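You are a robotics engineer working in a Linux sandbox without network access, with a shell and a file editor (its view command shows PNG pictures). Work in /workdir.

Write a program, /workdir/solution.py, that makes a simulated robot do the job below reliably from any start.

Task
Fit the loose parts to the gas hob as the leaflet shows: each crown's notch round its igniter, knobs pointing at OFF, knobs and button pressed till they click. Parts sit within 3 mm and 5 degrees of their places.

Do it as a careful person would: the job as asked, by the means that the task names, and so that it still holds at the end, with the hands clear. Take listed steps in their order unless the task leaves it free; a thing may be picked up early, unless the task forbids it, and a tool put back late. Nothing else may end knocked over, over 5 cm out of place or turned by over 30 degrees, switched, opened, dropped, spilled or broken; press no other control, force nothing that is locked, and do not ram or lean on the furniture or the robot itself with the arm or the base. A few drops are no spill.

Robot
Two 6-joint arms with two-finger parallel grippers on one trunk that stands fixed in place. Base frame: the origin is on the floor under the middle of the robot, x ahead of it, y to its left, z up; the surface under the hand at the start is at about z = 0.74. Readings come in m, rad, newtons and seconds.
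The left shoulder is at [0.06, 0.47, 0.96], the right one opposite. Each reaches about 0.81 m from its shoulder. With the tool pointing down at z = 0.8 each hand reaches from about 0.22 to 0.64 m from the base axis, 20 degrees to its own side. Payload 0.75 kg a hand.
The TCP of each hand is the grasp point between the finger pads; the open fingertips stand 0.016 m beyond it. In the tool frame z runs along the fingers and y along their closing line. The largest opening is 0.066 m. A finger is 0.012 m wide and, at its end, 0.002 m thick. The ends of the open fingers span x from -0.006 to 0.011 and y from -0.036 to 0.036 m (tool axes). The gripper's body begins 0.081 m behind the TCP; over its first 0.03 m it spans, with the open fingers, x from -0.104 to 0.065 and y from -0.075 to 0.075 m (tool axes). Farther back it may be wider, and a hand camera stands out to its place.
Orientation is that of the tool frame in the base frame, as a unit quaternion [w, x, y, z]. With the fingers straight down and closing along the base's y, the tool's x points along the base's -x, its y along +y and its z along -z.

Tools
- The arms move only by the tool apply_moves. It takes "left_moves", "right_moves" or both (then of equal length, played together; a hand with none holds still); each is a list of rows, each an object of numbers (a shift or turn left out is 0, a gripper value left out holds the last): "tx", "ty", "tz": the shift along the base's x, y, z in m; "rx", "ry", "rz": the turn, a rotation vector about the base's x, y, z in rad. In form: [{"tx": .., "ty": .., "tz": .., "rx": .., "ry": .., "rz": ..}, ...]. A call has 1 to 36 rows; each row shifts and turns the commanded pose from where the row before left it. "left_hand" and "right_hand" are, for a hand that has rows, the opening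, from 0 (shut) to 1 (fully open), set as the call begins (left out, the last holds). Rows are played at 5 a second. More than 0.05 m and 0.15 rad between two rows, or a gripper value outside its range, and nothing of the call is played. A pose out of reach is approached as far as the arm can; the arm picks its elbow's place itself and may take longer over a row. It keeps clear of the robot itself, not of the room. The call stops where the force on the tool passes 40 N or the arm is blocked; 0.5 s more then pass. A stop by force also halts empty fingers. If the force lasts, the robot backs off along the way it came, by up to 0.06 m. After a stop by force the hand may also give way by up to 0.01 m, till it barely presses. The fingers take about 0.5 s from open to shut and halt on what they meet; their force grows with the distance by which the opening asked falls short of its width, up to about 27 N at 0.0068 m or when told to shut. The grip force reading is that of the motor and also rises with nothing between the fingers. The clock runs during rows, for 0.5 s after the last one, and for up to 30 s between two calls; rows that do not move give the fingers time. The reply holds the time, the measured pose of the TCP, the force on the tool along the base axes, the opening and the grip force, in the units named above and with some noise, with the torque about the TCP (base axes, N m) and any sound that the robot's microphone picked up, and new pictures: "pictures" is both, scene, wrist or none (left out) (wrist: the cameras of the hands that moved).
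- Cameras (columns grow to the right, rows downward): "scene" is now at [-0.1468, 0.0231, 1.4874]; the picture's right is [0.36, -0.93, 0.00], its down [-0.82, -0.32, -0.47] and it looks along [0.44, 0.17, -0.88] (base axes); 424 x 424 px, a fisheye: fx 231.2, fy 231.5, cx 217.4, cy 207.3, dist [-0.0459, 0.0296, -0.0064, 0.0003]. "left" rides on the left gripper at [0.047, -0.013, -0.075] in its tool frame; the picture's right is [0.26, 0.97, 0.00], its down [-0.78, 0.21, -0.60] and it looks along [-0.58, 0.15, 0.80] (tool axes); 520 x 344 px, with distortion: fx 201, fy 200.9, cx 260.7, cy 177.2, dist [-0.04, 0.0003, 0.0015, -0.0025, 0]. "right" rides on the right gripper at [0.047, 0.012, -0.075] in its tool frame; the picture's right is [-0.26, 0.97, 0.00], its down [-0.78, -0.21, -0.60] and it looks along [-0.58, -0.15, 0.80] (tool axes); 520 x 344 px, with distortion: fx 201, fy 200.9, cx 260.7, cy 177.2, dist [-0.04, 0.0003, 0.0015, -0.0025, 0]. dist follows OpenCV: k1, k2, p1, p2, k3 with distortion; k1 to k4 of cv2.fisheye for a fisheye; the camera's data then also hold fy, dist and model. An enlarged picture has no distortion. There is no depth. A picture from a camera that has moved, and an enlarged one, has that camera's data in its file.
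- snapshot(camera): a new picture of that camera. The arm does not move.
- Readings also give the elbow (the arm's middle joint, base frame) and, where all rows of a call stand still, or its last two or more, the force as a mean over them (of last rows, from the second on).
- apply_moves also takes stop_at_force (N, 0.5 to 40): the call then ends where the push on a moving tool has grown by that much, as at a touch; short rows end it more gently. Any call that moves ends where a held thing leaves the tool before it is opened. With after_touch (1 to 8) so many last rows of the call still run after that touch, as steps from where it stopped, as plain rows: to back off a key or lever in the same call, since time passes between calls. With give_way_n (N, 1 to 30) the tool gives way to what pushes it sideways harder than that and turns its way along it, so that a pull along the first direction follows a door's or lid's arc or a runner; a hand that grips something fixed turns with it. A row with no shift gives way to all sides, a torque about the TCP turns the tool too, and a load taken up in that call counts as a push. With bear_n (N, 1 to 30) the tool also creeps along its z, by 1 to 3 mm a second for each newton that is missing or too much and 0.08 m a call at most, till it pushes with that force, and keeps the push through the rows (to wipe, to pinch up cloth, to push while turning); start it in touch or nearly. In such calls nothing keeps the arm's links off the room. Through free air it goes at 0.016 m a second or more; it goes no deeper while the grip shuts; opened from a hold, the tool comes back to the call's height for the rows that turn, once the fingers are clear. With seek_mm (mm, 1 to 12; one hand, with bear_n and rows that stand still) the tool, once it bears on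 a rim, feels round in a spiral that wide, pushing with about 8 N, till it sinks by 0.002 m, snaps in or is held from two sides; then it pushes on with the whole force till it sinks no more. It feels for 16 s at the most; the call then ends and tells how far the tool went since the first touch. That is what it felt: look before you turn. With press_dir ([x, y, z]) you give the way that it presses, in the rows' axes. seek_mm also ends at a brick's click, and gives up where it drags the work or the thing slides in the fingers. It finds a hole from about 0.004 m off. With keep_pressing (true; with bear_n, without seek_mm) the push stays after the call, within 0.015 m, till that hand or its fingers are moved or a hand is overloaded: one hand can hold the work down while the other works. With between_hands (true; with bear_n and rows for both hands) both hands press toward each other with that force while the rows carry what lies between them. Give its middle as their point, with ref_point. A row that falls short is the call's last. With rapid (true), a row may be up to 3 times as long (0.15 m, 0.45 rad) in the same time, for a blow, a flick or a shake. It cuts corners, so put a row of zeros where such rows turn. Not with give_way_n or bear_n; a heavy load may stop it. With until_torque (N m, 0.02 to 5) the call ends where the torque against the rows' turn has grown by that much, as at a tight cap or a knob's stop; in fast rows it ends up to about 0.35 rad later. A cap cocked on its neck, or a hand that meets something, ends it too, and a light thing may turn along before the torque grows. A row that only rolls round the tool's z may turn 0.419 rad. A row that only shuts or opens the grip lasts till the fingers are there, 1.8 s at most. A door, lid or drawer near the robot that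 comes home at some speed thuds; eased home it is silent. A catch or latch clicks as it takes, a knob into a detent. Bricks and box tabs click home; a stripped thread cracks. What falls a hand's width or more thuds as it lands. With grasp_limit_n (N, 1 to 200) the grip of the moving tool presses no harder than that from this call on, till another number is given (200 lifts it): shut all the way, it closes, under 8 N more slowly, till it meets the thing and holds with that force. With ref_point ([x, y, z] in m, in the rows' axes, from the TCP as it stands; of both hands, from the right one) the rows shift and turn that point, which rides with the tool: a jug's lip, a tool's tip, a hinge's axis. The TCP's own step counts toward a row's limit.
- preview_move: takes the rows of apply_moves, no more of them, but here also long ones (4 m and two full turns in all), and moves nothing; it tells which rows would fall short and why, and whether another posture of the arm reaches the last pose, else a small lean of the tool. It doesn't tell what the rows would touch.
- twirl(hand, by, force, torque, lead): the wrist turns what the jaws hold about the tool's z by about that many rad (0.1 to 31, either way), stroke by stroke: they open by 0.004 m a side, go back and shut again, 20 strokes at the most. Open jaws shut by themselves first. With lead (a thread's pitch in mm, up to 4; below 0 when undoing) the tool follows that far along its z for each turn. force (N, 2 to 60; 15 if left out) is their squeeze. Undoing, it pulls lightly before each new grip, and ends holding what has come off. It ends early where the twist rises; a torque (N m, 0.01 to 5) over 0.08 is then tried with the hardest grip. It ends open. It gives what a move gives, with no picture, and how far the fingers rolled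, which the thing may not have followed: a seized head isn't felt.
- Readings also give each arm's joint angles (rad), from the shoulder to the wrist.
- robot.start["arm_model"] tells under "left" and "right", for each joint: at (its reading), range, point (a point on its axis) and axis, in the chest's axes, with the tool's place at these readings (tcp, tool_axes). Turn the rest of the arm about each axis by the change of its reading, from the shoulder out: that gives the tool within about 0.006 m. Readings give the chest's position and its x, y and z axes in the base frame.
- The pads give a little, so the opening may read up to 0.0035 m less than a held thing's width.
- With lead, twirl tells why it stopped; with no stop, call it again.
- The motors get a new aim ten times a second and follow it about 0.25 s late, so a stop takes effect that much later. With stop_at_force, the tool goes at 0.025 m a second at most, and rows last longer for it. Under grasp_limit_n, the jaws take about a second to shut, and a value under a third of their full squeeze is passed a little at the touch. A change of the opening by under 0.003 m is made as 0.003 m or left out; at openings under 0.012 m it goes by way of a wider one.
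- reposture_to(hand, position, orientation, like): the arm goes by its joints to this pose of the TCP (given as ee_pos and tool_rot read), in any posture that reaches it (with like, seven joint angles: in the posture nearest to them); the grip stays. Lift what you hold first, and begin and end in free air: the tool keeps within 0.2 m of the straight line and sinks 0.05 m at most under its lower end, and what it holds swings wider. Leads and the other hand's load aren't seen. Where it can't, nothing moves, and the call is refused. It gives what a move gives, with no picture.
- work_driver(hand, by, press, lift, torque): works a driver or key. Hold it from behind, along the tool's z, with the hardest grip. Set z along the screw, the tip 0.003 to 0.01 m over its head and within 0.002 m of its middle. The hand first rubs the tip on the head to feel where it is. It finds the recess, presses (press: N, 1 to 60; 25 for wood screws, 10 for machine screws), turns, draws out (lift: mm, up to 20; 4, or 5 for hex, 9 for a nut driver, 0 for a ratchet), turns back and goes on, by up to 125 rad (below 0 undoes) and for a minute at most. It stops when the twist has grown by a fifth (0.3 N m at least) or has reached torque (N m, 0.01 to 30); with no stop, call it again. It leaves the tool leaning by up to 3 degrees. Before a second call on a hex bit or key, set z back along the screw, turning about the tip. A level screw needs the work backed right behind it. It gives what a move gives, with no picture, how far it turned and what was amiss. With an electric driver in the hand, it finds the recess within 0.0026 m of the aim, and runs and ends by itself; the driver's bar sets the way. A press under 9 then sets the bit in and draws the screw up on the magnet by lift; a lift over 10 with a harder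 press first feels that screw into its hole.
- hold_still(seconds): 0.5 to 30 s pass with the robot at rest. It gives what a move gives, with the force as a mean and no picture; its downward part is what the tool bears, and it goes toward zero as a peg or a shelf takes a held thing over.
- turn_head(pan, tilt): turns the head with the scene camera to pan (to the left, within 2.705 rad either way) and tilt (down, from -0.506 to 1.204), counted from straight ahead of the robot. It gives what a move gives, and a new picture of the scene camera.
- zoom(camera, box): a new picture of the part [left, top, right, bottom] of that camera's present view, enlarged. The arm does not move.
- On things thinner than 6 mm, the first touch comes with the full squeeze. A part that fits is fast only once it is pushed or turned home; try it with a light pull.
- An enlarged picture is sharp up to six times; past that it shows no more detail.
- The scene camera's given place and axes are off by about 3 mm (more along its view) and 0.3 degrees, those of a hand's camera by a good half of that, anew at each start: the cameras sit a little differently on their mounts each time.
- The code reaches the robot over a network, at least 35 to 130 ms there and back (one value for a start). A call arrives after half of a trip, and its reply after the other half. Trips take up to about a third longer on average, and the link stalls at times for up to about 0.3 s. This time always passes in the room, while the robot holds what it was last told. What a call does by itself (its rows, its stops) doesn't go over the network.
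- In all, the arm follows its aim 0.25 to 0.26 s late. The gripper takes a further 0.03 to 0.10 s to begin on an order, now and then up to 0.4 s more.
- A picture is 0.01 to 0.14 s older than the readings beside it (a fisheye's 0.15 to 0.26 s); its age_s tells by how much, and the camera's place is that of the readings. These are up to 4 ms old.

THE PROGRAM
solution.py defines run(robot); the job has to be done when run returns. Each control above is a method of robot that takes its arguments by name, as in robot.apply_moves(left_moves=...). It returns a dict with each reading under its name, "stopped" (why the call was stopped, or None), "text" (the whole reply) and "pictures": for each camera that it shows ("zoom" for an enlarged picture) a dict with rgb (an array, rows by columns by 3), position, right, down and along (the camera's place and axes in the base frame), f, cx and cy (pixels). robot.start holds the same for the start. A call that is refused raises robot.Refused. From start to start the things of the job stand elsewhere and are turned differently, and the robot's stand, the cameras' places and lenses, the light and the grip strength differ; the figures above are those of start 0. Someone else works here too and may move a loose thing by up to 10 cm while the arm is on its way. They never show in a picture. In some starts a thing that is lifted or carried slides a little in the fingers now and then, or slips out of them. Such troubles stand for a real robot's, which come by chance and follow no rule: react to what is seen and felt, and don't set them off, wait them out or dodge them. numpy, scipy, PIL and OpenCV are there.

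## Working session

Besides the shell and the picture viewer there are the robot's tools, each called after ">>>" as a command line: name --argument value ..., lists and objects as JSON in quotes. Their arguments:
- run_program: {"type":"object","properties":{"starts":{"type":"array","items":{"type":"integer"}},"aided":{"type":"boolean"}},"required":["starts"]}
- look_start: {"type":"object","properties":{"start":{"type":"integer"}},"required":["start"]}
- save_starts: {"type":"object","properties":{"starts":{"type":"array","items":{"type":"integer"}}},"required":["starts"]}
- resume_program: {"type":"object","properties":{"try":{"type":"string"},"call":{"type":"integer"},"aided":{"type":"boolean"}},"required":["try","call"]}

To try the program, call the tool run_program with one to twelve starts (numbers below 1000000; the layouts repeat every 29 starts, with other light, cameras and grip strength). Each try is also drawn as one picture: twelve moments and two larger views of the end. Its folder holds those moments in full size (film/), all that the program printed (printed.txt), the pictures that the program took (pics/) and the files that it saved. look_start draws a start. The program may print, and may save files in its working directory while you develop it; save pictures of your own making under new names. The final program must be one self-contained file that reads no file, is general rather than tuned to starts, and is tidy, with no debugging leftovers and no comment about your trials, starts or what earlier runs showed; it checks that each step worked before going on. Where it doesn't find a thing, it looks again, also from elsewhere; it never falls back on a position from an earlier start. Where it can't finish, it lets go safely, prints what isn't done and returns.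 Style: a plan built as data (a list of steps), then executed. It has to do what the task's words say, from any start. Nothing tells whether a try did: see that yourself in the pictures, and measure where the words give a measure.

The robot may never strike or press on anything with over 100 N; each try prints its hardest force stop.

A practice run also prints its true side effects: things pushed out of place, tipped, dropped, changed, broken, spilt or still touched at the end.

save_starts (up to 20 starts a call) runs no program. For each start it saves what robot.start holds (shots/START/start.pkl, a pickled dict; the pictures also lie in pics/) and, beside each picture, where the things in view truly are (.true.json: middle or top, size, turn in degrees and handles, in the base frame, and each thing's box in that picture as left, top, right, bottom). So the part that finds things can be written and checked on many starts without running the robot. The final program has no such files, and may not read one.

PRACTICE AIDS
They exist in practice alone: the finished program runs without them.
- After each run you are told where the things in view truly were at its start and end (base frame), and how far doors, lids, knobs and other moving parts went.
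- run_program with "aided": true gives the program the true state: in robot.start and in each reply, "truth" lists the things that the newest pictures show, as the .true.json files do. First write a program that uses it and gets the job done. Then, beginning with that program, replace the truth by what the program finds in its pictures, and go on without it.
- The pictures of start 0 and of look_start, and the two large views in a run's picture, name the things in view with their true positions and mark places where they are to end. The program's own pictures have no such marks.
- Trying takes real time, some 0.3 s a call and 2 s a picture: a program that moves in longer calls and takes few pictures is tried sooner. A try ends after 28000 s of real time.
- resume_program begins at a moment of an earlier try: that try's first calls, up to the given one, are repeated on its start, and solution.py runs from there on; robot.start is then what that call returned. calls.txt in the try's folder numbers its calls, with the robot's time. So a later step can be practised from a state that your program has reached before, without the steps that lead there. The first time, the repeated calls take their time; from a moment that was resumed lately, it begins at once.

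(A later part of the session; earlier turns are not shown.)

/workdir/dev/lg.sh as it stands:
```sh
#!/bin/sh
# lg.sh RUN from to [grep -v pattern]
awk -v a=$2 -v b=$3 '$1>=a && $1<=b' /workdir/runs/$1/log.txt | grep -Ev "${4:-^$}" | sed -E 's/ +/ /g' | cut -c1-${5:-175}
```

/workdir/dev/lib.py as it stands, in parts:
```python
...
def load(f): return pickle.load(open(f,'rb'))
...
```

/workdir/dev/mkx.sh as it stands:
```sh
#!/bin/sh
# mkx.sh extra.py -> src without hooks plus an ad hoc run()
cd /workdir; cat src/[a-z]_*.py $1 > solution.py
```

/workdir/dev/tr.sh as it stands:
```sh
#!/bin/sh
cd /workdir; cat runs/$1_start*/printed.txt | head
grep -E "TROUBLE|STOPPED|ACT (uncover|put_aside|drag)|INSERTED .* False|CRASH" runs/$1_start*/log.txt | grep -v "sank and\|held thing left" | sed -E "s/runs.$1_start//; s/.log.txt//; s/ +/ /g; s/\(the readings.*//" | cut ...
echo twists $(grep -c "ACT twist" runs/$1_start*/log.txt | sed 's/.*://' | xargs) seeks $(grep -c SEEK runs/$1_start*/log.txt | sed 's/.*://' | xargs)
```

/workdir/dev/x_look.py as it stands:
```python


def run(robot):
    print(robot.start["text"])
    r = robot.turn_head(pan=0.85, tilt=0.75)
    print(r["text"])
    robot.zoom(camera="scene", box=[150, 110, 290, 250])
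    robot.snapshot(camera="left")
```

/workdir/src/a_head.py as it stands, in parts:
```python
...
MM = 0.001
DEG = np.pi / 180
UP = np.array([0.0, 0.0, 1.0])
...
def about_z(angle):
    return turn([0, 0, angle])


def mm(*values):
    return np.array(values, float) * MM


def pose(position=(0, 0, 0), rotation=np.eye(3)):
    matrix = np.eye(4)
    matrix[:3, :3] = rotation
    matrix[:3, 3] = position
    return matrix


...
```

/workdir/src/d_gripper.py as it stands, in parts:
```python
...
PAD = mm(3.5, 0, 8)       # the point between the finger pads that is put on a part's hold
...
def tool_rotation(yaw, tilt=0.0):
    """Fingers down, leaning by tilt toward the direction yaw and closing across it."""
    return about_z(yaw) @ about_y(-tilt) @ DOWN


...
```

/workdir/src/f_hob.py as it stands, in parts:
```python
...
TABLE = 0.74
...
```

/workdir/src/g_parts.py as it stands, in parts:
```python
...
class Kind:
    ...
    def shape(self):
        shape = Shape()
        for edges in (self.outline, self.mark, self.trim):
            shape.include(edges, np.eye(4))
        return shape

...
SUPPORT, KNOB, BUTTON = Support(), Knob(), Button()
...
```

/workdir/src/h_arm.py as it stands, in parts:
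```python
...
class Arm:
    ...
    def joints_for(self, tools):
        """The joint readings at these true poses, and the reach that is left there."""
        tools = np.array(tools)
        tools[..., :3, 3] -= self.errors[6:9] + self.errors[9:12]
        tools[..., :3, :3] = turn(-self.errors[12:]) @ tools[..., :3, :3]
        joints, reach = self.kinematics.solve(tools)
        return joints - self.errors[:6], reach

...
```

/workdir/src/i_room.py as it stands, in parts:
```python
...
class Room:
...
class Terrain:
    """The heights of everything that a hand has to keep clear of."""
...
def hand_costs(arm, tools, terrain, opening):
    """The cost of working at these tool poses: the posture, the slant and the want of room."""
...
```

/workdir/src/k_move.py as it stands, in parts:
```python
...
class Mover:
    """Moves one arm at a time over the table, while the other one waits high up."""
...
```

```bash
cd /workdir; sh dev/tr.sh 051; n=$(grep -n "STEP rear left pan support" runs/051_start185/log.txt | head -1 | cut -d: -f2 | awk '{print $1}'); echo $n; sh dev/lg.sh 051_start185 $n $((n+45)) 'fit ' 170; python3 - <<'E'
import json,glob,numpy as np
for f in sorted(glob.glob('runs/050_start185/pics/*.json'),key=lambda s:int(s.split('/')[-1].split('_')[0])):
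    d=json.load(open(f)); p=np.array(d['position']); a=np.array(d['along'])
    hit=p+a*(0.76-p[2])/a[2]
    if hit[0]>0.55 and hit[1]>0.72: print(f.split('/')[-1],p.round(3),hit.round(3))
E
```

```text
 522 STOPPED apply_moves stopped in row 4 (left hand): the force on the tool passed its limit at 40 N 
 523 STOPPED apply_moves stopped in row 5 (left hand): the force on the tool passed its limit at 40 N 
 524 STOPPED apply_moves stopped in row 5 (left hand): the force on the tool passed its limit at 40 N 
 524 TROUBLE the left arm didn't get through
 525 ACT put_aside
 527 STOPPED apply_moves stopped in row 5 (left hand): the force on the tool passed its limit at 40 N 
 850 INSERTED spark button False [0.5 -2.0 3.9 0.9 -0.0 0.8]
twists 1 seeks 0
509
 509 MEASURE pan support True True at [-89.2 59.1 811.7] yaw 134.9 tilt 0.1
 509 CHECK front pan support ok [-1.5 0.2 0.7 0.1 -0.1] 
 509 END front pan support True 633s
 509 STEP rear left pan support
 509 LEG left pan support from [242.3 452.6 -45.5 0.0 0.0 -23.6] to [54.5 420.0 -45.5 0.0 0.0 0.0] relay cost 9.3 tilt 47 q [-0.35 1.12 0.82 -0.86 0.78 1.35]
 510 cross left [0.645 0.769 0.841] miss [-3.9 -1.4 -8.4 0.2 1.2 0.2]
 511 MEASURE pan support True True at [242.3 451.1 763.0] yaw -23.6 tilt 0.0
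 514 settle True [0.4 -0.2 -3.3 0.0 -0.1 0.2] F [13. 4. -6.] n 3
 515 MEASURE pan support True True at [242.5 451.4 763.0] yaw -23.6 tilt 0.0
 515 settle True [0.1 -0.5 3.0 0.0 -0.1 0.2] F [13. 4. -6.] n 0
 516 steer [-0.2 -0.5 1.0] dz -8.0 F [-18. -6. 4.]
 517 steer [1.8 0.7 3.6] dz -14.5 F [-6. -2. 5.]
 518 steer [1.8 -0.1 2.4] dz -3.6 F [-3. -1. 4.]
 519 steer [-0.5 0.2 -0.0] dz -2.4 F [-9. -3. 4.]
 520 grip 0.0 -> 5.4 [-0.6 -0.7 -0.9 -0.2 0.3 0.0]
 521 line [-1.9 -1.2 -14.3 -0.6 1.3 -0.2] F [ 18. 8. -12.] n 1
 522 STOPPED apply_moves stopped in row 4 (left hand): the force on the tool passed its limit at 40 N (the readings are from after the stop); the commanded pose is now th
 523 STOPPED apply_moves stopped in row 5 (left hand): the force on the tool passed its limit at 40 N (the readings are from after the stop); the commanded pose is now th
 524 STOPPED apply_moves stopped in row 5 (left hand): the force on the tool passed its limit at 40 N (the readings are from after the stop); the commanded pose is now th
 524 TROUBLE the left arm didn't get through
 525 grip 0.0 -> 5.4 [0.2 0.1 0.2 0.0 -0.0 0.0]
 525 ACT put_aside
 526 line [-0.5 -0.3 -11.2 -0.2 1.0 -0.5] F [ 3. 1. -11.] n 1
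 527 STOPPED apply_moves stopped in row 5 (left hand): the force on the tool passed its limit at 40 N (the readings are from after the stop); the commanded pose is now th
 528 cross left [0.564 0.773 0.851] miss [0.8 2.1 0.2 -0.2 -0.1 0.2]
 530 settle True [-1.4 -1.1 -2.2 0.1 0.3 -0.0] F [-14. -6. 0.] n 2
 531 steer [3.3 0.6 3.3] dz -3.5 F [-6. -2. 1.]
 532 steer [1.0 -0.5 -2.2] dz -3.5 F [-10. -4. -0.]
 533 steer [-1.2 -0.9 -1.3] dz -3.5 F [-8. -3. 2.]
 534 line [-0.1 0.5 -0.6 -0.1 0.1 0.0] F [-15. -4. 0.] n 1
 535 grip 18.0 -> 17.7 [0.8 0.4 1.2 0.2 -0.1 -0.1]
 536 line [1.4 0.1 -1.8 -0.2 0.3 -0.1] F [-0. 1. -5.] n 1
 537 cross left [0.542 0.809 0.905] miss [2.1 1.7 4.8 -0.4 3.2 1.5]
 538 MEASURE pan support True True at [141.8 421.7 763.0] yaw -24.7 tilt 0.0
 538 LEG left pan support from [141.8 421.7 -45.5 0.0 0.0 -24.6] to [88.0 145.0 2.5 -0.0 -0.0 -135.0] final cost 1.3 tilt 16 q [-0.52 0.95 0.97 -0.19 1.01 0.74]
 539 cross left [0.564 0.785 0.855] miss [0.7 -2.1 -13.6 -1.8 1.6 -0.0]
 540 MEASURE pan support True True at [141.8 423.0 763.0] yaw -24.8 tilt 0.0
 543 settle True [-0.8 0.6 -2.6 0.1 0.5 0.1] F [ 0. 2. -7.] n 3
 544 MEASURE pan support True True at [141.8 423.0 763.0] yaw -24.9 tilt 0.0
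 547 settle True [1.1 -0.7 -0.3 -0.0 -0.3 -0.3] F [0. 1. 2.] n 3
 548 steer [-1.5 -1.3 -1.6] dz -4.7 F [4. 2. 3.]
 549 steer [-2.6 -1.2 -2.7] dz 0.0 F [-12. -7. 3.]
 550 steer [1.1 0.3 -0.0] dz 2.3 F [ 7. 3. -5.]
 551 steer [0.6 0.7 1.6] dz 0.0 F [-2. -2. -5.]
 552 steer [1.9 1.3 1.7] dz 0.0 F [10. 7. -5.]
 553 steer [-2.3 -1.2 -1.1] dz -14.8 F [ 0. -0. 4.]
 554 steer [-0.9 -0.5 -2.5] dz 1.1 F [-2. -1. 3.]
089_zoom.json [0.538 0.768 0.9  ] [0.889 1.055 0.76 ]
521_zoom.json [0.618 0.683 0.851] [0.772 1.365 0.76 ]
523_left.json [0.524 0.763 0.899] [0.77  0.973 0.76 ]
525_zoom.json [0.556 0.79  0.901] [0.851 1.213 0.76 ]
527_left.json [0.548 0.784 0.907] [0.755 1.083 0.76 ]
530_left.json [0.481 0.861 0.883] [0.938 1.07  0.76 ]
532_left.json [0.481 0.859 0.878] [0.9   1.047 0.76 ]
534_left.json [0.548 0.783 0.904] [0.743 1.064 0.76 ]
536_left.json [0.577 0.736 0.877] [0.731 1.179 0.76 ]
596_zoom.json [0.5   0.85  0.897] [0.664 1.089 0.76 ]
629_zoom.json [0.378 0.779 0.964] [0.566 0.821 0.76 ]
644_zoom.json [0.475 0.738 0.924] [0.718 0.855 0.76 ]
646_zoom.json [0.451 0.875 0.869] [0.756 1.127 0.76 ]
985_left.json [0.545 0.782 0.901] [0.737 1.064 0.76 ]
987_left.json [0.481 0.862 0.877] [0.905 1.055 0.76 ]
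989_left.json [0.48  0.86  0.877] [0.878 1.036 0.76 ]
991_left.json [0.55  0.781 0.9  ] [0.738 1.059 0.76 ]
993_left.json [0.578 0.737 0.881] [0.745 1.198 0.76 ]
1052_zoom.json [0.5   0.852 0.896] [0.665 1.09  0.76 ]
1084_zoom.json [0.379 0.779 0.96 ] [0.562 0.821 0.76 ]
1098_zoom.json [0.476 0.739 0.923] [0.717 0.856 0.76 ]
1100_zoom.json [0.45  0.877 0.865] [0.738 1.116 0.76 ]
```

```bash
cd /workdir; grep -n "^class \|^def \|^[A-Z_, ]* = " src/g_parts.py; sed -n '1,75p' src/g_parts.py; grep -n "class Support" -A52 src/g_parts.py; cat src/d_gripper.py; python3 -c "
import cv2,numpy as np
a=[cv2.imread('runs/050_start185/pics/'+f) for f in ('089_zoom.png','521_zoom.png','523_left.png','534_left.png')]
a=[cv2.resize(i,(int(i.shape[1]*300/i.shape[0]),300)) for i in a]
cv2.imwrite('view/a.png',np.hstack(a))"
```

```text
5:TRACKED, CERTAIN = 0.42, 0.62
8:class Kind:
113:class Disc(Kind):
122:class Crown(Disc):
126:    NOTCH = 11.1 * DEG
160:class Cap(Disc):
180:class Support(Kind):
213:class PushFit(Kind):
234:class Knob(PushFit):
251:class Button(PushFit):
268:class Toppled(Kind):
288:class Upturned(Toppled):
311:class OnHead(Toppled):
321:class OnSide(Toppled):
361:CROWNS = {"small": Crown("small", 22), "medium": Crown("medium", 29)}
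362:CAPS = {"small": Cap("small", 24), "medium": Cap("medium", 31)}
363:SUPPORT, KNOB, BUTTON = Support(), Knob(), Button()
364:CAP_RISE = 15 * MM        # from a crown's foot to that of its cap
368:class Part:
384:def fit_under_cap(picture, kind, seat, cap_kind, cap):
397:def spot(picture, kind, floors, reach, doubt, keep=0):
# -------------------------------------------------------------- the parts
# A part's frame lies in the middle of its foot; x points to its notch, its pointer or one of its bars.

# How well a picture has to match a part that is expected there, and one that lies in an unlikely way.
TRACKED, CERTAIN = 0.42, 0.62


class Kind:
    """What is known of a kind of part. Lengths are given in mm."""

    period = 0.0          # the turn after which it looks the same; 0 for a round part
    pitch = 2 * np.pi     # the turn after which it looks the same but for its mark
    clear_mark = 0.4      # how clearly its mark has to show to be trusted
    clearer_mark = 0.0    # how much more clearly, if that goes against a known turn
    least_mark = 1.0      # and how much of it
    clicks = False
    may_lean = True       # whether it can come to rest aslant
    headings = [0.0]      # the turns in which it is searched for
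    tipping = np.ptp(TILTS)   # how far it is tipped back when it has fallen over
    headroom = 0.0        # and how high its middle has to be for that at the least

    def __init__(self, name, radius, height, level, width, hold):
        self.name = name
        self.proper, self.toppled = self, []      # the same part as it should stand, and as it shouldn't
        self.radius, self.height, self.level, self.width, self.hold = mm(radius, height, level, width, hold)
        self.approach, self.release = np.minimum(self.width + mm(20, 12), WIDEST)
        # The outline is the same all round. The mark tells the turn; gaps are edges that the mark leaves out.
        self.outline, self.mark, self.gaps, self.trim = Shape(), Shape(), Shape(), Shape()
        self.underside = Shape()
        self.plan = self.outline
        self.blocks = [drum(radius, 0, height)]
        self.posts = [np.r_[0, 0, self.radius, self.height]]

    @cached_property
    def shape(self):
        shape = Shape()
        for edges in (self.outline, self.mark, self.trim):
            shape.include(edges, np.eye(4))
        return shape

    @cached_property
    def grasps(self):
        """Tool poses in the part's frame, by their turn about the part and by their tilt."""
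        tools = [pose(hold - rotation @ PAD, rotation) for hold, rotation in self.holds()]
        return np.array([[pose(rotation=about_z(yaw)) @ tool for tool in tools] for yaw in self.turns()])

    def holds(self):
        return [(self.hold * UP, tool_rotation(0, tilt)) for tilt in TILTS]

    def turns(self):
        return np.arange(24) * 15 * DEG

    def span(self, grasp):
        """Its width between the fingers."""
        return self.width

    def colour(self, picture, place, radius, percentile=50):
        """The colour on a circle at the height of the part's top."""
        pixels = picture.pixels(carry(place, drum(radius / MM, self.height / MM, self.height / MM)))
        seen = picture.sample(pixels[None])[0][picture.shows(pixels)]
        return np.percentile(seen, percentile, axis=0) if len(seen) else np.full(3, np.nan)

    def stands_out(self, picture, place):
        """The colour of the part's top less that of what lies round it."""
        return self.colour(picture, place, 0.6 * self.radius) - self.colour(picture, place, 1.2 * self.radius + 4 * MM)

    def shows_bore(self, picture, place):
        """Whether the middle of its top is darker than even the shaded side of the ring round it."""
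        return (self.colour(picture, place, MM) - self.colour(picture, place, 6.5 * MM, 25))[0] < -0.2

    def fit(self, picture, expected, covariance, keep=0, turn_known=False):
        """The part's fit, and whether it bears out the turn; if it doesn't, the part keeps the expected one."""
        fit = fit_shape([picture], self.shape if turn_known else self.outline, expected, covariance, keep)
        if not self.period:
            return fit, True
180:class Support(Kind):
181-    period = np.pi / 2
182-    least_mark = 0.25
183-
184-    def __init__(self):
185-        super().__init__("pan support", 74.5, 46, 13, 6, 43.5)
186-        for radius, shade, top, bottom in ((71.5, DARK, FAR, NEAR), (65.7, LIGHT, NEAR, FAR)):
187-            self.outline.circle(mm(0, 0, 16.1), radius * MM, shade, facing=top)
188-            self.outline.circle(mm(0, 0, 9.4), radius * MM, shade, facing=bottom)
189-        bar = Shape()
190-        for start, end, outward in [((24, 2.7), (68, 2.7), (0, 1, 0)), ((24, -2.7), (68, -2.7), (0, -1, 0)),
191-                                    ((22, -1.5), (22, 1.5), (-1, 0, 0))]:
192-            bar.line(mm(*start, 45.5), mm(*end, 45.5), outward, DARK, facing=-np.array(outward), step=2 * MM)
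193-            bar.line(mm(*start, 37.3), mm(*end, 37.3), outward, DARK, facing=outward, step=2 * MM)
194-        self.blocks, self.posts = [], []
195-        for angle in self.turns():
196-            place = pose(rotation=about_z(angle))
197-            self.mark.include(bar, place)
198-            self.blocks.append(carry(place, box((22, 74), (-3, 3), (37, 46))))
199-            self.blocks.append(carry(place, box((63, 74), (-4, 4), (0, 46))))
200-            self.posts += [np.r_[about_z(angle)[:2, 0] * r, mm(4, 46)] for r in mm(*range(25, 75, 5))]
201-        for angle in np.arange(16) * np.pi / 8:
202-            self.blocks.append(box((64.5, 71.5), (-14, 14), (9, 16)) @ about_z(angle).T)
203-        self.posts += [np.r_[about_z(angle)[:2, 0] * 68.5 * MM, mm(4, 16)] for angle in np.arange(72) * 5 * DEG]
204-
205-    def holds(self):
206-        return [([along, 0, self.hold], tool_rotation(yaw, tilt))
207-                for along in mm(30, 54) for yaw in (0, np.pi) for tilt in TILTS]
208-
209-    def turns(self):
210-        return np.arange(4) * np.pi / 2
211-
212-
213-class PushFit(Kind):
214-    """A small part with a bore in its foot. Its profile gives radius and height of foot, seam, shoulder and top."""
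215-
216-    clicks, may_lean = True, False
217-
218-    def __init__(self, name, profile):
219-        (radius, _), *_, (_, level), (_, height) = profile
220-        super().__init__(name, radius, height, level, 2 * radius, 12)
221-        self.profile = profile
222-        self.blocks = [np.vstack([drum(radius, z, z) for radius, z in profile])]
223-        foot, seam, shoulder, _ = profile
224-        for (radius, z), facing in [(foot, NEAR), (foot, (0, -1)), (seam, NEAR), (shoulder, NEAR), (shoulder, (0, 1))]:
225-            self.underside.circle(mm(0, 0, z), radius * MM, ANY, 0.5, facing, step=MM)
226-        self.underside.circle(mm(0, 0, 1.5), 3 * MM, DARK, facing=(0, -1))
227-        on_side = OnSide(self)
228-        self.toppled = [OnHead(self, on_side), on_side]
229-
230-    def is_there(self, picture, fit):
231-        return fit.matched > TRACKED and not self.shows_bore(picture, fit.place)
232-
# ---------------------------------------------------------------- gripper

WIDEST = 0.066
DOWN = np.diag([-1.0, 1.0, -1.0])
PAD = mm(3.5, 0, 8)       # the point between the finger pads that is put on a part's hold
TIP = mm(3.8, 0, 15.4)    # the middle of the shut fingers' end
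TILTS = np.array([-30, -20, -10, 0, 8, 16, 24, 32, 40, 47]) * DEG
# Corners of one finger in the tool frame, with y counted from its tip's inner face.
TIP_FRONT = np.array([8.6, -0.1, 15.4]) * MM
TIP_BACK = np.array([-1.0, -0.1, 15.4]) * MM
TIP_OUTER = np.array([8.6, 2.3, 15.4]) * MM
SPINE = np.array([14.5, 15.0, -14.0]) * MM
HEEL = np.array([-18.6, 4.7, -34.0]) * MM
FINGER_BLOCKS = [
    np.array([TIP_FRONT, TIP_BACK, TIP_OUTER, [-0.001, 0.0023, 0.0154], [0.021, 0.005, -0.044],
              [0.021, 0.028, -0.044], [-0.027, 0.0055, -0.054], [-0.027, 0.028, -0.054]]),
    np.array([[x, y, z] for x, z in [(20, -37), (28, -42), (31, -50), (28, -58), (-27, -54), (-27, -62)]
              for y in (5.5, 29)]) * MM,
    np.array([[x, y, z] for x in (-22, 22) for y in (3, 31) for z in (-56, -74)]) * MM,
]


def tool_rotation(yaw, tilt=0.0):
    """Fingers down, leaning by tilt toward the direction yaw and closing across it."""
    return about_z(yaw) @ about_y(-tilt) @ DOWN


def on_finger(points, side, opening):
    return (np.asarray(points) + [0, opening / 2, 0]) * [1, side, 1]


def finger_shape(opening):
    shape = Shape()
    for side in (1, -1):
        front, back, outer, spine, heel = on_finger(
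            [TIP_FRONT, TIP_BACK, TIP_OUTER, SPINE, HEEL], side, opening)
        shape.line(0.9 * front + 0.1 * back, 0.1 * front + 0.9 * back, [0, -side, 1], DARK, step=MM)
        shape.line(0.95 * outer + 0.05 * spine, spine, [1, 0, 1], DARK, step=1.5 * MM)
        shape.line(0.97 * back + 0.03 * heel, heel, [0, -side, 0], DARK, step=2 * MM)
    return shape


def finger_blocks(opening):
    return [on_finger(block, side, opening) for side in (1, -1) for block in FINGER_BLOCKS]


def hand_points(opening):
    """Points that outline the hand in the tool frame, and the grade of clearance that each needs."""
    finger = []
    for z in (15.4, 11, 6, 0, -7, -15, -24, -34, -45, -57, -68):
        back = 15.4 - z
        across = (-32, 32) if z < -40 else (-2 - 0.37 * back, 9 + 0.22 * back)
        finger.append(box(across, (0, min(2.3 + 0.43 * back, 30)), (z, z), 4)[::4])
    fingers = [on_finger(np.vstack(finger), side, opening) for side in (1, -1)]
    body = [box((-22, 22), (-75, 0), (-70, -95), 4), box((-22, 22), (0, 75), (-70, -95), 4),
            box((35, 66), (-25, 25), (-69, -91), 4), box((-115, -40), (-24, 24), (-88, -135), 4),
            box((-38, 38), (-38, 38), (-95, -230), 4)]
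    points = np.vstack(fingers + body)
    return points, np.digitize(-points[:, 2], mm(5, 40))
```

View /workdir/view/a.png

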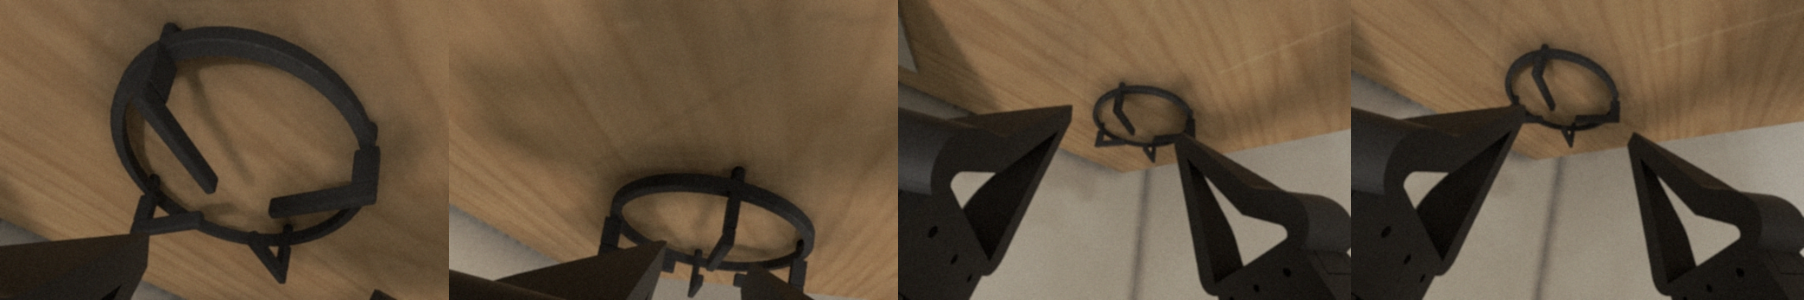

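```bash
cd /workdir; sed -n 1,25p dev/t63.py; cat dev/lib.py | head -40; cat src/l_find.py | sed -n 1,140p
```

```text
exec(open('/workdir/dev/lib.py').read())
import types
s=load('shots/11/start.pkl')
fake=types.SimpleNamespace(start=s,Refused=Exception)
m=Mover(fake); arm=m.arms[0]
hob=pose([0.4462,0.4011,0.7855]); m.room=Room(hob,hob@pose(mm(238.9,30.6,-45.5),about_z(1.6*DEG)))
for x,y,a in((242.6,452.3,-23.5),):
    m.room.parts.append(Part(SUPPORT,hob@pose(mm(x,y,-45.5),about_z(a*DEG)),turn_known=True))
part=m.room.parts[0]; arm.errors[:9]=[0.002,0.003,0.002,-0.002,-0.015,-0.026,0.004,0,0]
leg=choose_leg(m.arms,m.room,part,hob@STEPS[8].seat); print(leg.cost,leg.final,leg.goal[:3,3])
def put(t):
    r=arm.kinematics.forward(arm.joints_for(t)[0])[0]; x,y,z,w=Rotation.from_matrix(r[:3,:3]).as_quat()
    m.link.readings=dict(s,left_ee_pos=r[:3,3],left_tool_rot=[w,x,y,z],left_grip_width=0.0055)
t=part.place@leg.grasp; print('pick',arm.joints_for(t))
put(shifted(t,mm(-3,-1,11.5))); m.held=Hold(arm,part,inverse(leg.grasp))
goal=shifted(leg.goal@leg.grasp,37*MM*UP)
R=np.array(m.route(arm,goal,0.0055,6*MM)); q,reach=arm.joints_for(R); last=arm.joints
for a,b,c in zip(R[:12],q,reach):
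    J=arm.kinematics.forward(b)[1]; tau=np.sign(b-last)*np.array([0.003*43,0.026*0.65*265,0.004*227,0,0,0]); last=b
    print(a[:3,3].round(3),b.round(2),(c/MM).round(1),np.linalg.solve(J.T,-tau)[:3].round(0))
points=np.vstack([hand_points(0.0055)[0],carry(m.held.grip,np.vstack(part.kind.blocks))]); T=Terrain(m.room,without=part)
print('chosen: depth g0',(T.depths(R,points,0).max(-1)/MM).round(0))
for bow in mm(0,40,100):
    tools=arm.arc(goal,bow); print(bow,len(tools),(T.depths(tools,points,3).max(-1)/MM).round(0))
print('----')
import pickle,glob,sys,time,os
for f in sorted(glob.glob('/workdir/src/[a-z]_*.py')): exec(compile(open(f).read(),f,'exec'))
np.set_printoptions(precision=4,suppress=True,linewidth=170)
def load(f): return pickle.load(open(f,'rb'))
def quat(q): return Rotation.from_quat([q[1],q[2],q[3],q[0]]).as_matrix()
def readpose(r,h): return pose(r[h+'_ee_pos'],quat(r[h+'_tool_rot']))
def draw(pic,items,scale=2,text=None):
    im=cv2.resize(np.ascontiguousarray(pic.rgb[:,:,::-1]),None,fx=scale,fy=scale,interpolation=cv2.INTER_CUBIC)
    im=(255*(im/255.)**0.7).astype(np.uint8)
    m=cv2.resize(pic.hidden.astype(np.uint8),None,fx=scale,fy=scale,interpolation=cv2.INTER_NEAREST)
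    cv2.drawContours(im,cv2.findContours(m,cv2.RETR_LIST,cv2.CHAIN_APPROX_NONE)[0],-1,(255,0,255),1)
    for shape,place,col in items:
        rows=visible_edges(pic,shape,place)
        for u in pic.pixels(carry(place,rows[:,:3])):
            cv2.circle(im,tuple(np.rint(((u+.5)*scale-.5)*16).astype(int)),12,col,-1,cv2.LINE_AA,4)
    if text: cv2.putText(im,text,(3,14),0,.5,(0,255,255),1)
    return im
def grid(L,cols,f='/workdir/view/a.png'):
    h=max(i.shape[0] for i in L); w=max(i.shape[1] for i in L)
    L=[np.pad(i,((0,h-i.shape[0]),(0,w-i.shape[1]),(0,0))) for i in L]
    while len(L)%cols: L.append(L[0]*0)
    cv2.imwrite(f,np.vstack([np.hstack(L[i:i+cols]) for i in range(0,len(L),cols)]))
_mounts={}
def mount_of(run,h):
    if (run,h) not in _mounts:
        s=int(run.rstrip('/').split('start')[-1]); d=load(f'/workdir/shots/{s}/start.pkl'); P=Picture(d['pictures'][h]); e=inverse(P.camera)@readpose(d,h)
        _mounts[run,h]=inverse(fit_shape([P],finger_shape(.066),e,spread(1.5*MM,.15*DEG)).place)
    return _mounts[run,h]
def handpic(run,n,h):
    p=load(f'/workdir/runs/{run}/{n}.pkl'); P=Picture(p); P.read=p['read']; P.tool=readpose(P.read,h); P.mount=mount_of(run,h)
    P.cover(finger_blocks(P.read[h+'_grip_width']),inverse(P.mount)); return P
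def plot(series,w=330,h=230,title='',lines=True):
    im=np.full((h,w,3),255,np.uint8); A=np.vstack([np.c_[x,y] for x,y in series]); lo,hi=A.min(0),A.max(0); hi=np.maximum(hi,lo+1e-9)
    f=lambda p:(int(30+(p[0]-lo[0])/(hi[0]-lo[0])*(w-40)),int(h-18-(p[1]-lo[1])/(hi[1]-lo[1])*(h-36)))
    cv2.line(im,f((lo[0],0)),f((hi[0],0)),(200,200,200)); cv2.line(im,f((0,lo[1])),f((0,hi[1])),(200,200,200))
    for (x,y),c in zip(series,[(200,0,0),(0,0,220),(0,150,0),(150,0,150),(0,150,150),(0,0,0)]*5):
        P=[f(p) for p in zip(x,y)]
        for p in P: cv2.circle(im,p,2,c,-1)
        if lines:
            for a,b in zip(P,P[1:]): cv2.line(im,a,b,c)
# --------------------------------------------------------- finding things

# Doubts about the hob's place: as a rule, and at worst.
EXACT = np.zeros((6, 6))
JOLTED = spread(2 * MM, 0.2 * DEG, 0.6 * DEG)
# Doubts about a part that stands flat, that is seen from afar, that may lean a little, or a lot.
FLAT = spread(4 * MM, 0.7 * DEG, 10 * DEG, 0.8 * MM)
AFAR = spread(4 * MM, 0.7 * DEG, 3 * DEG, 3 * MM)
LOOSE = spread(4 * MM, 8 * DEG, 5 * DEG)
LEANING = spread(4 * MM, 20 * DEG, 5 * DEG)
HEAD_DIRECTIONS = [(0.35, 0.85), (0.6, 0.75), (0.0, 0.75), (0.35, 1.05)]
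# Patches that cover the table and the hob, in the hob's frame.
TABLE_PATCHES = list(itertools.product((-0.12, 0.04, 0.19), (-0.33, -0.48, -0.63, 0.38, 0.58)))
HOB_PATCHES = list(itertools.product((-0.1, 0.1), (-0.12, 0.12)))
PATCH = 0.14


class Finder(Mover):
    """Keeps track of the room with the cameras."""

    def __init__(self, robot):
        super().__init__(robot)
        self.head = None          # a picture of the head's present view
        self.head_error = None    # the correction of its camera's place
        self.lost_at = None       # where a part was last, till it has been looked for

    def find_hob(self):
        for least, (pan, tilt) in itertools.product((0.55, 0.0), HEAD_DIRECTIONS):
            self.head = Picture(self.link.call("turn_head", pan=pan, tilt=tilt)["pictures"]["scene"])
            found = search(self.head, HOB_SHAPE, 2 * MM, pose([0.45, 0.2, TABLE + HOB_HEIGHT]), 0.35,
                           np.arange(-20, 21, 4) * DEG, 4 * MM)
            for _, place in found[:2]:
                close = self.link.picture("scene", self.head.frame(carry(place, HOB_SHAPE.rows[:, :3]), 5))
                fit = fit_shape([close], HOB_SHAPE, *close.expect(place, spread(6 * MM, DEG)))
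                if fit.matched > 0.4:
                    hob = upright(close.camera @ fit.place, TABLE + HOB_HEIGHT)
                    self.head_error = hob @ inverse(close.camera @ fit.place)
                    self.head.camera = self.head_error @ self.head.camera
                    leaflet, matched = find_leaflet(self.head, hob)
                    if matched >= least:
                        self.room = Room(hob, leaflet)
                        return
                    break
        raise Trouble("the hob is not to be seen")

    def locate_hand(self, arm, pictures, keep=3):
        """Corrects an arm's readings by the hob, as these pictures show it; tells whether they do."""
        for picture, part in itertools.product(pictures, self.room.parts):
            picture.cover(part.kind.blocks, inverse(picture.camera) @ part.place)
        fit = fit_shape(pictures, HOB_SHAPE, *arm.expect(pictures[0], self.room.hob, JOLTED), keep=keep)
        fit = refine(pictures, HOB_SHAPE, fit.place, *arm.expect(pictures[0], self.room.hob, EXACT), (2, 1.5))
        if fit.matched < 0.45 or fit.count < 12:
            return False
        arm.learn(pictures, self.room.hob, EXACT, fit)
        return True

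    def calibrate(self, arm):
        """Learns the errors of an arm's readings from three views of the hob, the first of them from high up."""
        toward = self.room.hob[:2, 3] - arm.kinematics.shoulder[:2]
        yaw, radius = np.arctan2(toward[1], toward[0]), np.clip(norm(toward) - 0.15, 0.25, 0.52)
        good = 0
        for height, swing, tilt, farther in ((1.02, 0, 0, 0), (0.93, 0.6, 0, 0), (0.93, -0.3, 0.4, 0.08),
                                             (1.0, 0.3, 0.3, 0.04), (0.97, -0.5, 0, 0), (0.95, 0, 0.2, 0.04)):
            below = arm.kinematics.shoulder + about_z(yaw)[:, 0] * (radius + farther)
            self.travel(arm, pose([*below[:2], height if good else 1.02], tool_rotation(yaw + swing, tilt)))
            if arm.mount_matched < 0.8:
                arm.fit_mount(self.link.picture(arm.name))
            good += self.locate_hand(arm, [arm.look()], keep=8)
            if good == 3:
                return
        if not good:
            raise Trouble(f"the {arm.name} camera doesn't find the hob")

    # One part

    def place_by_hob(self, arm, part, close, fit):
        """Takes a part's place from its fit in a close picture and, near the hob, from the hob round it."""
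        part.place = close.camera @ fit.place
        if np.all(np.abs(carry(inverse(self.room.hob), part.place[:3, 3])[:2]) < HOB_HALF + 0.04):
            self.locate_hand(arm, [arm.look(), close])
            part.place = close.camera @ fit.place

    def close_look(self, arm, part):
        """An enlarged picture of a part, in which what stands higher is masked."""
        close = arm.look(part.surroundings)
        for other in self.room.parts:
            if other.top[2] > part.top[2] + 5 * MM:
                close.cover(other.kind.blocks, inverse(close.camera) @ other.place)
        if self.room.way_out(part).any():
            close.cover([self.room.plate_near(part.top)], inverse(close.camera) @ self.room.hob)
        return close

    def measure_capped(self, arm, crown, cap):
        close = self.close_look(arm, cap)
        over, _ = cap.kind.fit(close, *arm.expect(close, cap.place, LOOSE), 8)
        seat = inverse(close.camera) @ self.room.hob @ crown.step.seat
        fit = fit_under_cap(close, crown.kind, seat, cap.kind, over.place)
        if over.matched < TRACKED or fit.matched < TRACKED:
            return False
        self.place_by_hob(arm, crown, close, fit)
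        return True

    def measure(self, arm, part, keep=3):
        """Fits a part in a close picture; tells whether it lies about where it was."""
        for cap in part.step.covers(self.room) if part.step in CROWN_STEPS else []:
            return self.measure_capped(arm, part, cap)
        kind, close = part.kind, self.close_look(arm, part)
        if self.room.stands(part.place):
            place = upright(part.place, self.room.floor(part.place[:3, 3]))
            expected, covariance = arm.expect(close, place, FLAT)
            fit, marked = kind.fit(close, expected, covariance, keep, part.turn_known)
            if kind.is_there(close, fit):
                place = turned(place, heading(inverse(expected) @ fit.place))
                part.place = upright(arm.learn([close], place, FLAT, fit), place[2, 3])
                part.turn_known |= marked
                return True
        places = [part.place]
        if part.step and part.step.is_near(self.room, part):
            seat = self.room.hob @ part.step.seat
            places.append(turned(seat, heading(inverse(seat) @ part.place)))
        fits = [kind.fit(close, *arm.expect(close, place, LOOSE), 2 * keep + 2, part.turn_known) for place in places]
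        if all(fit.matched < CERTAIN for fit, _ in fits):
            fit, marked = kind.fit(close, *arm.expect(close, part.place, LEANING), 16, part.turn_known)
            fits += [(fit, marked)] if fit.matched > CERTAIN else []
        fit, marked = max(fits, key=lambda found: found[0].count)
        if not kind.is_there(close, fit):
            return False
        self.place_by_hob(arm, part, close, fit)
        part.turn_known |= marked
        return True

    def sights(self, part, slant=0.0):
        """Measures a part from one side after another, and yields whenever it has been seen."""
        facing = about_y(-slant) @ unit(part.place[:3, 2] + self.room.way_out(part) / (40 * MM))
        for arm in self.views(part.top, 0.135 + part.kind.radius, 3, facing):
            if self.measure(arm, part):
                yield part

    def examine(self, part):
        """Looks at a part till its turn shows; tells whether it is there at all."""
```

```bash
cd /workdir; sh dev/mkx.sh dev/x_look.py
```

```text
(no output)
```

>>> resume_program --try "051_start185" --call 524

```text
start 185: the program ran to its end; ended at 824 s after 3 calls; force stops 3, the hardest at 40 N; side effects: gh support1 is still touched; picture: runs/052_start185/film.png
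truly, at the start (base frame, m): medium burner crown middle [0.616, 0.102, 0.751], turned 174.0 degrees; medium burner cap middle [0.386, -0.2, 0.746], turned -30.0 degrees; pan support middle [0.362, 0.788, 0.763], turned -110.0 degrees; medium burner crown middle [0.309, 0.034, 0.751], turned -149.0 degrees; medium burner cap middle [0.572, -0.092, 0.746], turned 145.0 degrees; pan support middle [0.684, 0.854, 0.763], turned -159.0 degrees; small burner crown middle [0.423, 0.025, 0.751], turned -121.0 degrees; small burner cap middle [0.469, -0.066, 0.746], turned -129.0 degrees; pan support middle [0.379, 1.002, 0.763], turned 175.0 degrees; hob knob middle [0.285, -0.182, 0.752], turned 105.0 degrees; hob knob middle [0.28, -0.059, 0.752], turned -123.0 degrees; hob knob middle [0.566, -0.204, 0.752], turned 124.0 degrees; gas hob middle [0.44, 0.4, 0.773], turned -90.0 degrees
truly, at the end (base frame, m): medium burner crown middle [0.528, 0.265, 0.798], turned -90.0 degrees; medium burner cap middle [0.527, 0.545, 0.81], turned -14.0 degrees; pan support middle [0.529, 0.265, 0.809], turned -180.0 degrees; medium burner crown middle [0.527, 0.545, 0.798], turned -90.0 degrees; medium burner cap middle [0.529, 0.265, 0.81], turned -141.0 degrees; pan support middle [0.649, 0.843, 0.773], turned -158.0 degrees; small burner crown middle [0.352, 0.46, 0.798], turned -90.0 degrees; small burner cap middle [0.352, 0.46, 0.81], turned -10.0 degrees; pan support middle [0.352, 0.459, 0.809], turned -90.0 degrees; hob knob middle [0.285, -0.182, 0.752], turned 105.0 degrees; hob knob middle [0.28, -0.059, 0.752], turned -123.0 degrees; hob knob middle [0.566, -0.204, 0.752], turned 124.0 degrees; gas hob leaflet middle [0.771, 0.429, 0.873], turned -89.0 degrees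; gas hob middle [0.44, 0.4, 0.773], turned -90.0 degrees
clock: 822.1
left_ee_pos: [0.6269, 0.788, 0.8003]
left_tool_rot: [0.233, -0.507, 0.793, 0.244]
left_ft_force: [-11.6, -4.0, -1.2]
left_ft_torque: [-0.08, 0.03, 0.05]
left_grip_width: 0.0058
left_finger_force: 31.2
left_joint angles: [-0.342, 1.073, 0.0, 0.824, -0.716, 0.983, 1.126]
left_elbow: [0.335, 0.568, 1.0511]
right_ee_pos: [0.271, -0.4611, 1.0957]
right_tool_rot: [-0.002, -0.034, 0.999, 0.003]
right_ft_force: [-0.1, -0.2, 0.3]
right_ft_torque: [-0.04, 0.03, -0.05]
right_grip_width: 0.066
right_finger_force: 0.1
right_joint angles: [0.037, -0.478, 0.0, 1.909, 0.005, 1.716, -0.031]
right_elbow: [-0.025, -0.4732, 1.2541]
left joints allow a turn about the tool's z of: [4.189, -1.92]
chest position: [0.0001, 0.0, 0.96]
chest axes: [[1.0, 0.0, 0.0], [0.0, 1.0, 0.0], [0.0, 0.0, 1.0]]
head pan, tilt: [0.351, 0.85]
stops so far: 3, the hardest at 40 N
stopped in row 5 (left hand): the force on the tool passed its limit at 40 N (the readings are from after the stop); the commanded pose is now the measured one
clock: 823.6
left_ee_pos: [0.6271, 0.7881, 0.8006]
left_tool_rot: [0.233, -0.507, 0.793, 0.244]
left_ft_force: [-13.0, -4.0, 0.1]
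left_ft_torque: [-0.1, 0.08, 0.03]
left_grip_width: 0.0054
left_finger_force: 31.9
left_joint angles: [-0.342, 1.073, 0.0, 0.822, -0.716, 0.983, 1.122]
left_elbow: [0.335, 0.568, 1.0511]
right_ee_pos: [0.271, -0.4611, 1.0957]
right_tool_rot: [-0.002, -0.034, 0.999, 0.003]
right_ft_force: [0.7, -0.2, -0.5]
right_ft_torque: [0.02, 0.0, 0.01]
right_grip_width: 0.066
right_finger_force: 0.0
right_joint angles: [0.037, -0.478, 0.0, 1.909, 0.005, 1.716, -0.031]
right_elbow: [-0.025, -0.4732, 1.2541]
chest position: [0.0001, 0.0001, 0.96]
chest axes: [[1.0, 0.0, 0.0], [0.0, 1.0, -0.0001], [0.0, 0.0001, 1.0]]
head pan, tilt: [0.85, 0.749]
stops so far: 3, the hardest at 40 N
```

```bash
cd /workdir; cat > dev/t70.py <<'E'
exec(open('/workdir/dev/lib.py').read())
import types
s=load('shots/11/start.pkl')
m=Mover(types.SimpleNamespace(start=s,Refused=Exception)); arm=m.arms[0]; K=arm.kinematics
print(K.limits.T,K.upper,K.forearm,K.hand,K.shoulder)
hob=pose([0.44,0.4,0.7855]); m.room=Room(hob,hob@pose(mm(238.9,30.6,-45.5),about_z(1.6*DEG))); T=Terrain(m.room)
az=36*DEG
for off in (0,15,30,45):
  for r in (0.70,0.73,0.76,0.78,0.80,0.82,0.84):
    c=K.shoulder*[1,1,0]+r*about_z(az)[:,0]+TABLE*UP; bar=az+np.pi+off*DEG
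    best=[]
    for skews in ((0,),(0,-10,-20,-30,-45)):
        o=[]
        for along,tilt,skew in itertools.product((54,60,66),(32,40,47,52,56,60,64,68),skews):
            t=pose(c+about_z(bar)[:,0]*along*MM+43.5*MM*UP,tool_rotation(bar+np.pi+skew*DEG,tilt*DEG))@pose(-PAD)
            o.append((hand_costs(arm,t[None],T,SUPPORT.approach)[0],along,tilt,skew,arm.joints_for(t)[0].round(2)[1:5],round(arm.joints_for(t)[1]*1000)))
        best.append(min(o,key=lambda x:x[0]))
    print(off,r,' | '.join('%.1f a%d t%d s%d %s %d'%b for b in best))
E
python3 dev/t70.py
```

```text
[[-3.0543 -1.8151  0.0349 -3.0543 -1.8326 -3.0543]
 [ 3.0543  1.2217  3.1067  3.0543  2.1991  3.0543]] [0.0596 0.3   ] 0.2999882803574718 0.19973105001378877 [0.06   0.4699 0.96  ]
0 0.7 0.8 a66 t32 s0 [0.86 1.23 0.   0.49] 79 | 0.8 a66 t32 s-10 [0.87 1.21 0.22 0.52] 77
0 0.73 1.1 a66 t32 s0 [0.97 1.   0.   0.61] 49 | 1.1 a66 t32 s0 [0.97 1.   0.   0.61] 49
0 0.76 1.5 a66 t40 s0 [1.03 0.95 0.   0.47] 42 | 1.5 a66 t40 s0 [1.03 0.95 0.   0.47] 42
0 0.78 2.0 a66 t47 s0 [1.07 0.93 0.   0.32] 40 | 2.0 a66 t47 s-10 [1.08 0.9  0.44 0.38] 38
0 0.8 2.9 a60 t52 s0 [1.17 0.78 0.   0.29] 26 | 2.7 a66 t52 s-10 [1.15 0.81 0.56 0.33] 28
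0 0.82 inf a54 t32 s0 [1.37 0.2  0.   1.02] -53 | inf a54 t32 s0 [1.37 0.2  0.   1.02] -53
0 0.84 inf a54 t32 s0 [1.37 0.2  0.   1.02] -73 | inf a54 t32 s0 [1.37 0.2  0.   1.02] -73
15 0.7 0.8 a66 t32 s0 [ 0.89  1.17 -0.34  0.57] 71 | 0.8 a66 t32 s-30 [0.88 1.19 0.28 0.55] 73
15 0.73 1.2 a66 t40 s0 [ 0.95  1.12 -0.52  0.47] 63 | 1.1 a66 t32 s-20 [0.98 0.98 0.07 0.62] 46
15 0.76 1.7 a66 t47 s0 [ 1.03  1.02 -0.72  0.41] 50 | 1.6 a66 t40 s-20 [1.04 0.92 0.11 0.48] 40
15 0.78 2.2 a66 t52 s0 [ 1.09  0.93 -0.88  0.37] 41 | 2.1 a66 t47 s-20 [1.08 0.9  0.17 0.34] 38
15 0.8 2.9 a66 t60 s0 [ 1.16  0.87 -1.29  0.33] 34 | 2.7 a66 t52 s-20 [1.15 0.81 0.23 0.28] 29
15 0.82 inf a54 t32 s0 [ 1.37  0.2  -0.2   1.05] -60 | inf a54 t32 s0 [ 1.37  0.2  -0.2   1.05] -60
15 0.84 inf a54 t32 s0 [ 1.37  0.2  -0.19  1.05] -80 | inf a54 t32 s0 [ 1.37  0.2  -0.19  1.05] -80
30 0.7 1.1 a66 t32 s0 [ 0.97  1.01 -0.49  0.78] 49 | 0.8 a66 t32 s-30 [ 0.89  1.16 -0.06  0.53] 69
30 0.73 1.7 a66 t47 s0 [ 1.02  1.02 -0.93  0.64] 51 | 1.3 a66 t40 s-20 [ 0.96  1.08 -0.41  0.45] 59
30 0.76 2.6 a66 t56 s0 [ 1.14  0.88 -1.16  0.65] 35 | 1.8 a66 t47 s-20 [ 1.04  0.98 -0.58  0.37] 46
30 0.78 inf a54 t32 s0 [ 1.37  0.2  -0.36  1.14] -40 | 2.3 a66 t47 s-30 [ 1.11  0.83 -0.11  0.38] 31
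30 0.8 inf a54 t32 s0 [ 1.37  0.2  -0.36  1.14] -60 | 3.1 a66 t52 s-30 [ 1.19  0.73 -0.14  0.32] 22
30 0.82 inf a54 t32 s0 [ 1.37  0.2  -0.36  1.14] -79 | inf a54 t32 s0 [ 1.37  0.2  -0.36  1.14] -79
30 0.84 inf a54 t32 s0 [ 1.37  0.2  -0.36  1.13] -99 | inf a54 t32 s0 [ 1.37  0.2  -0.36  1.13] -99
45 0.7 2.2 a66 t47 s0 [ 1.09  0.89 -0.92  0.93] 37 | 0.9 a66 t32 s-45 [ 0.94  1.07 -0.08  0.58] 58
45 0.73 inf a54 t32 s0 [ 1.37  0.2  -0.47  1.27] -21 | 1.4 a66 t40 s-45 [ 0.99  1.02 -0.13  0.43] 51
45 0.76 inf a54 t32 s0 [ 1.37  0.2  -0.47  1.26] -50 | 2.0 a66 t47 s-45 [ 1.07  0.92 -0.18  0.34] 39
45 0.78 inf a54 t32 s0 [ 1.37  0.2  -0.47  1.26] -70 | 2.7 a66 t52 s-45 [ 1.14  0.83 -0.24  0.27] 30
45 0.8 inf a54 t32 s0 [ 1.37  0.2  -0.47  1.26] -90 | inf a54 t32 s0 [ 1.37  0.2  -0.47  1.26] -90
45 0.82 inf a54 t32 s0 [ 1.37  0.2  -0.47  1.26] -109 | inf a54 t32 s0 [ 1.37  0.2  -0.47  1.26] -109
45 0.84 inf a54 t32 s0 [ 1.37  0.2  -0.47  1.26] -129 | inf a54 t32 s0 [ 1.37  0.2  -0.47  1.26] -129
```

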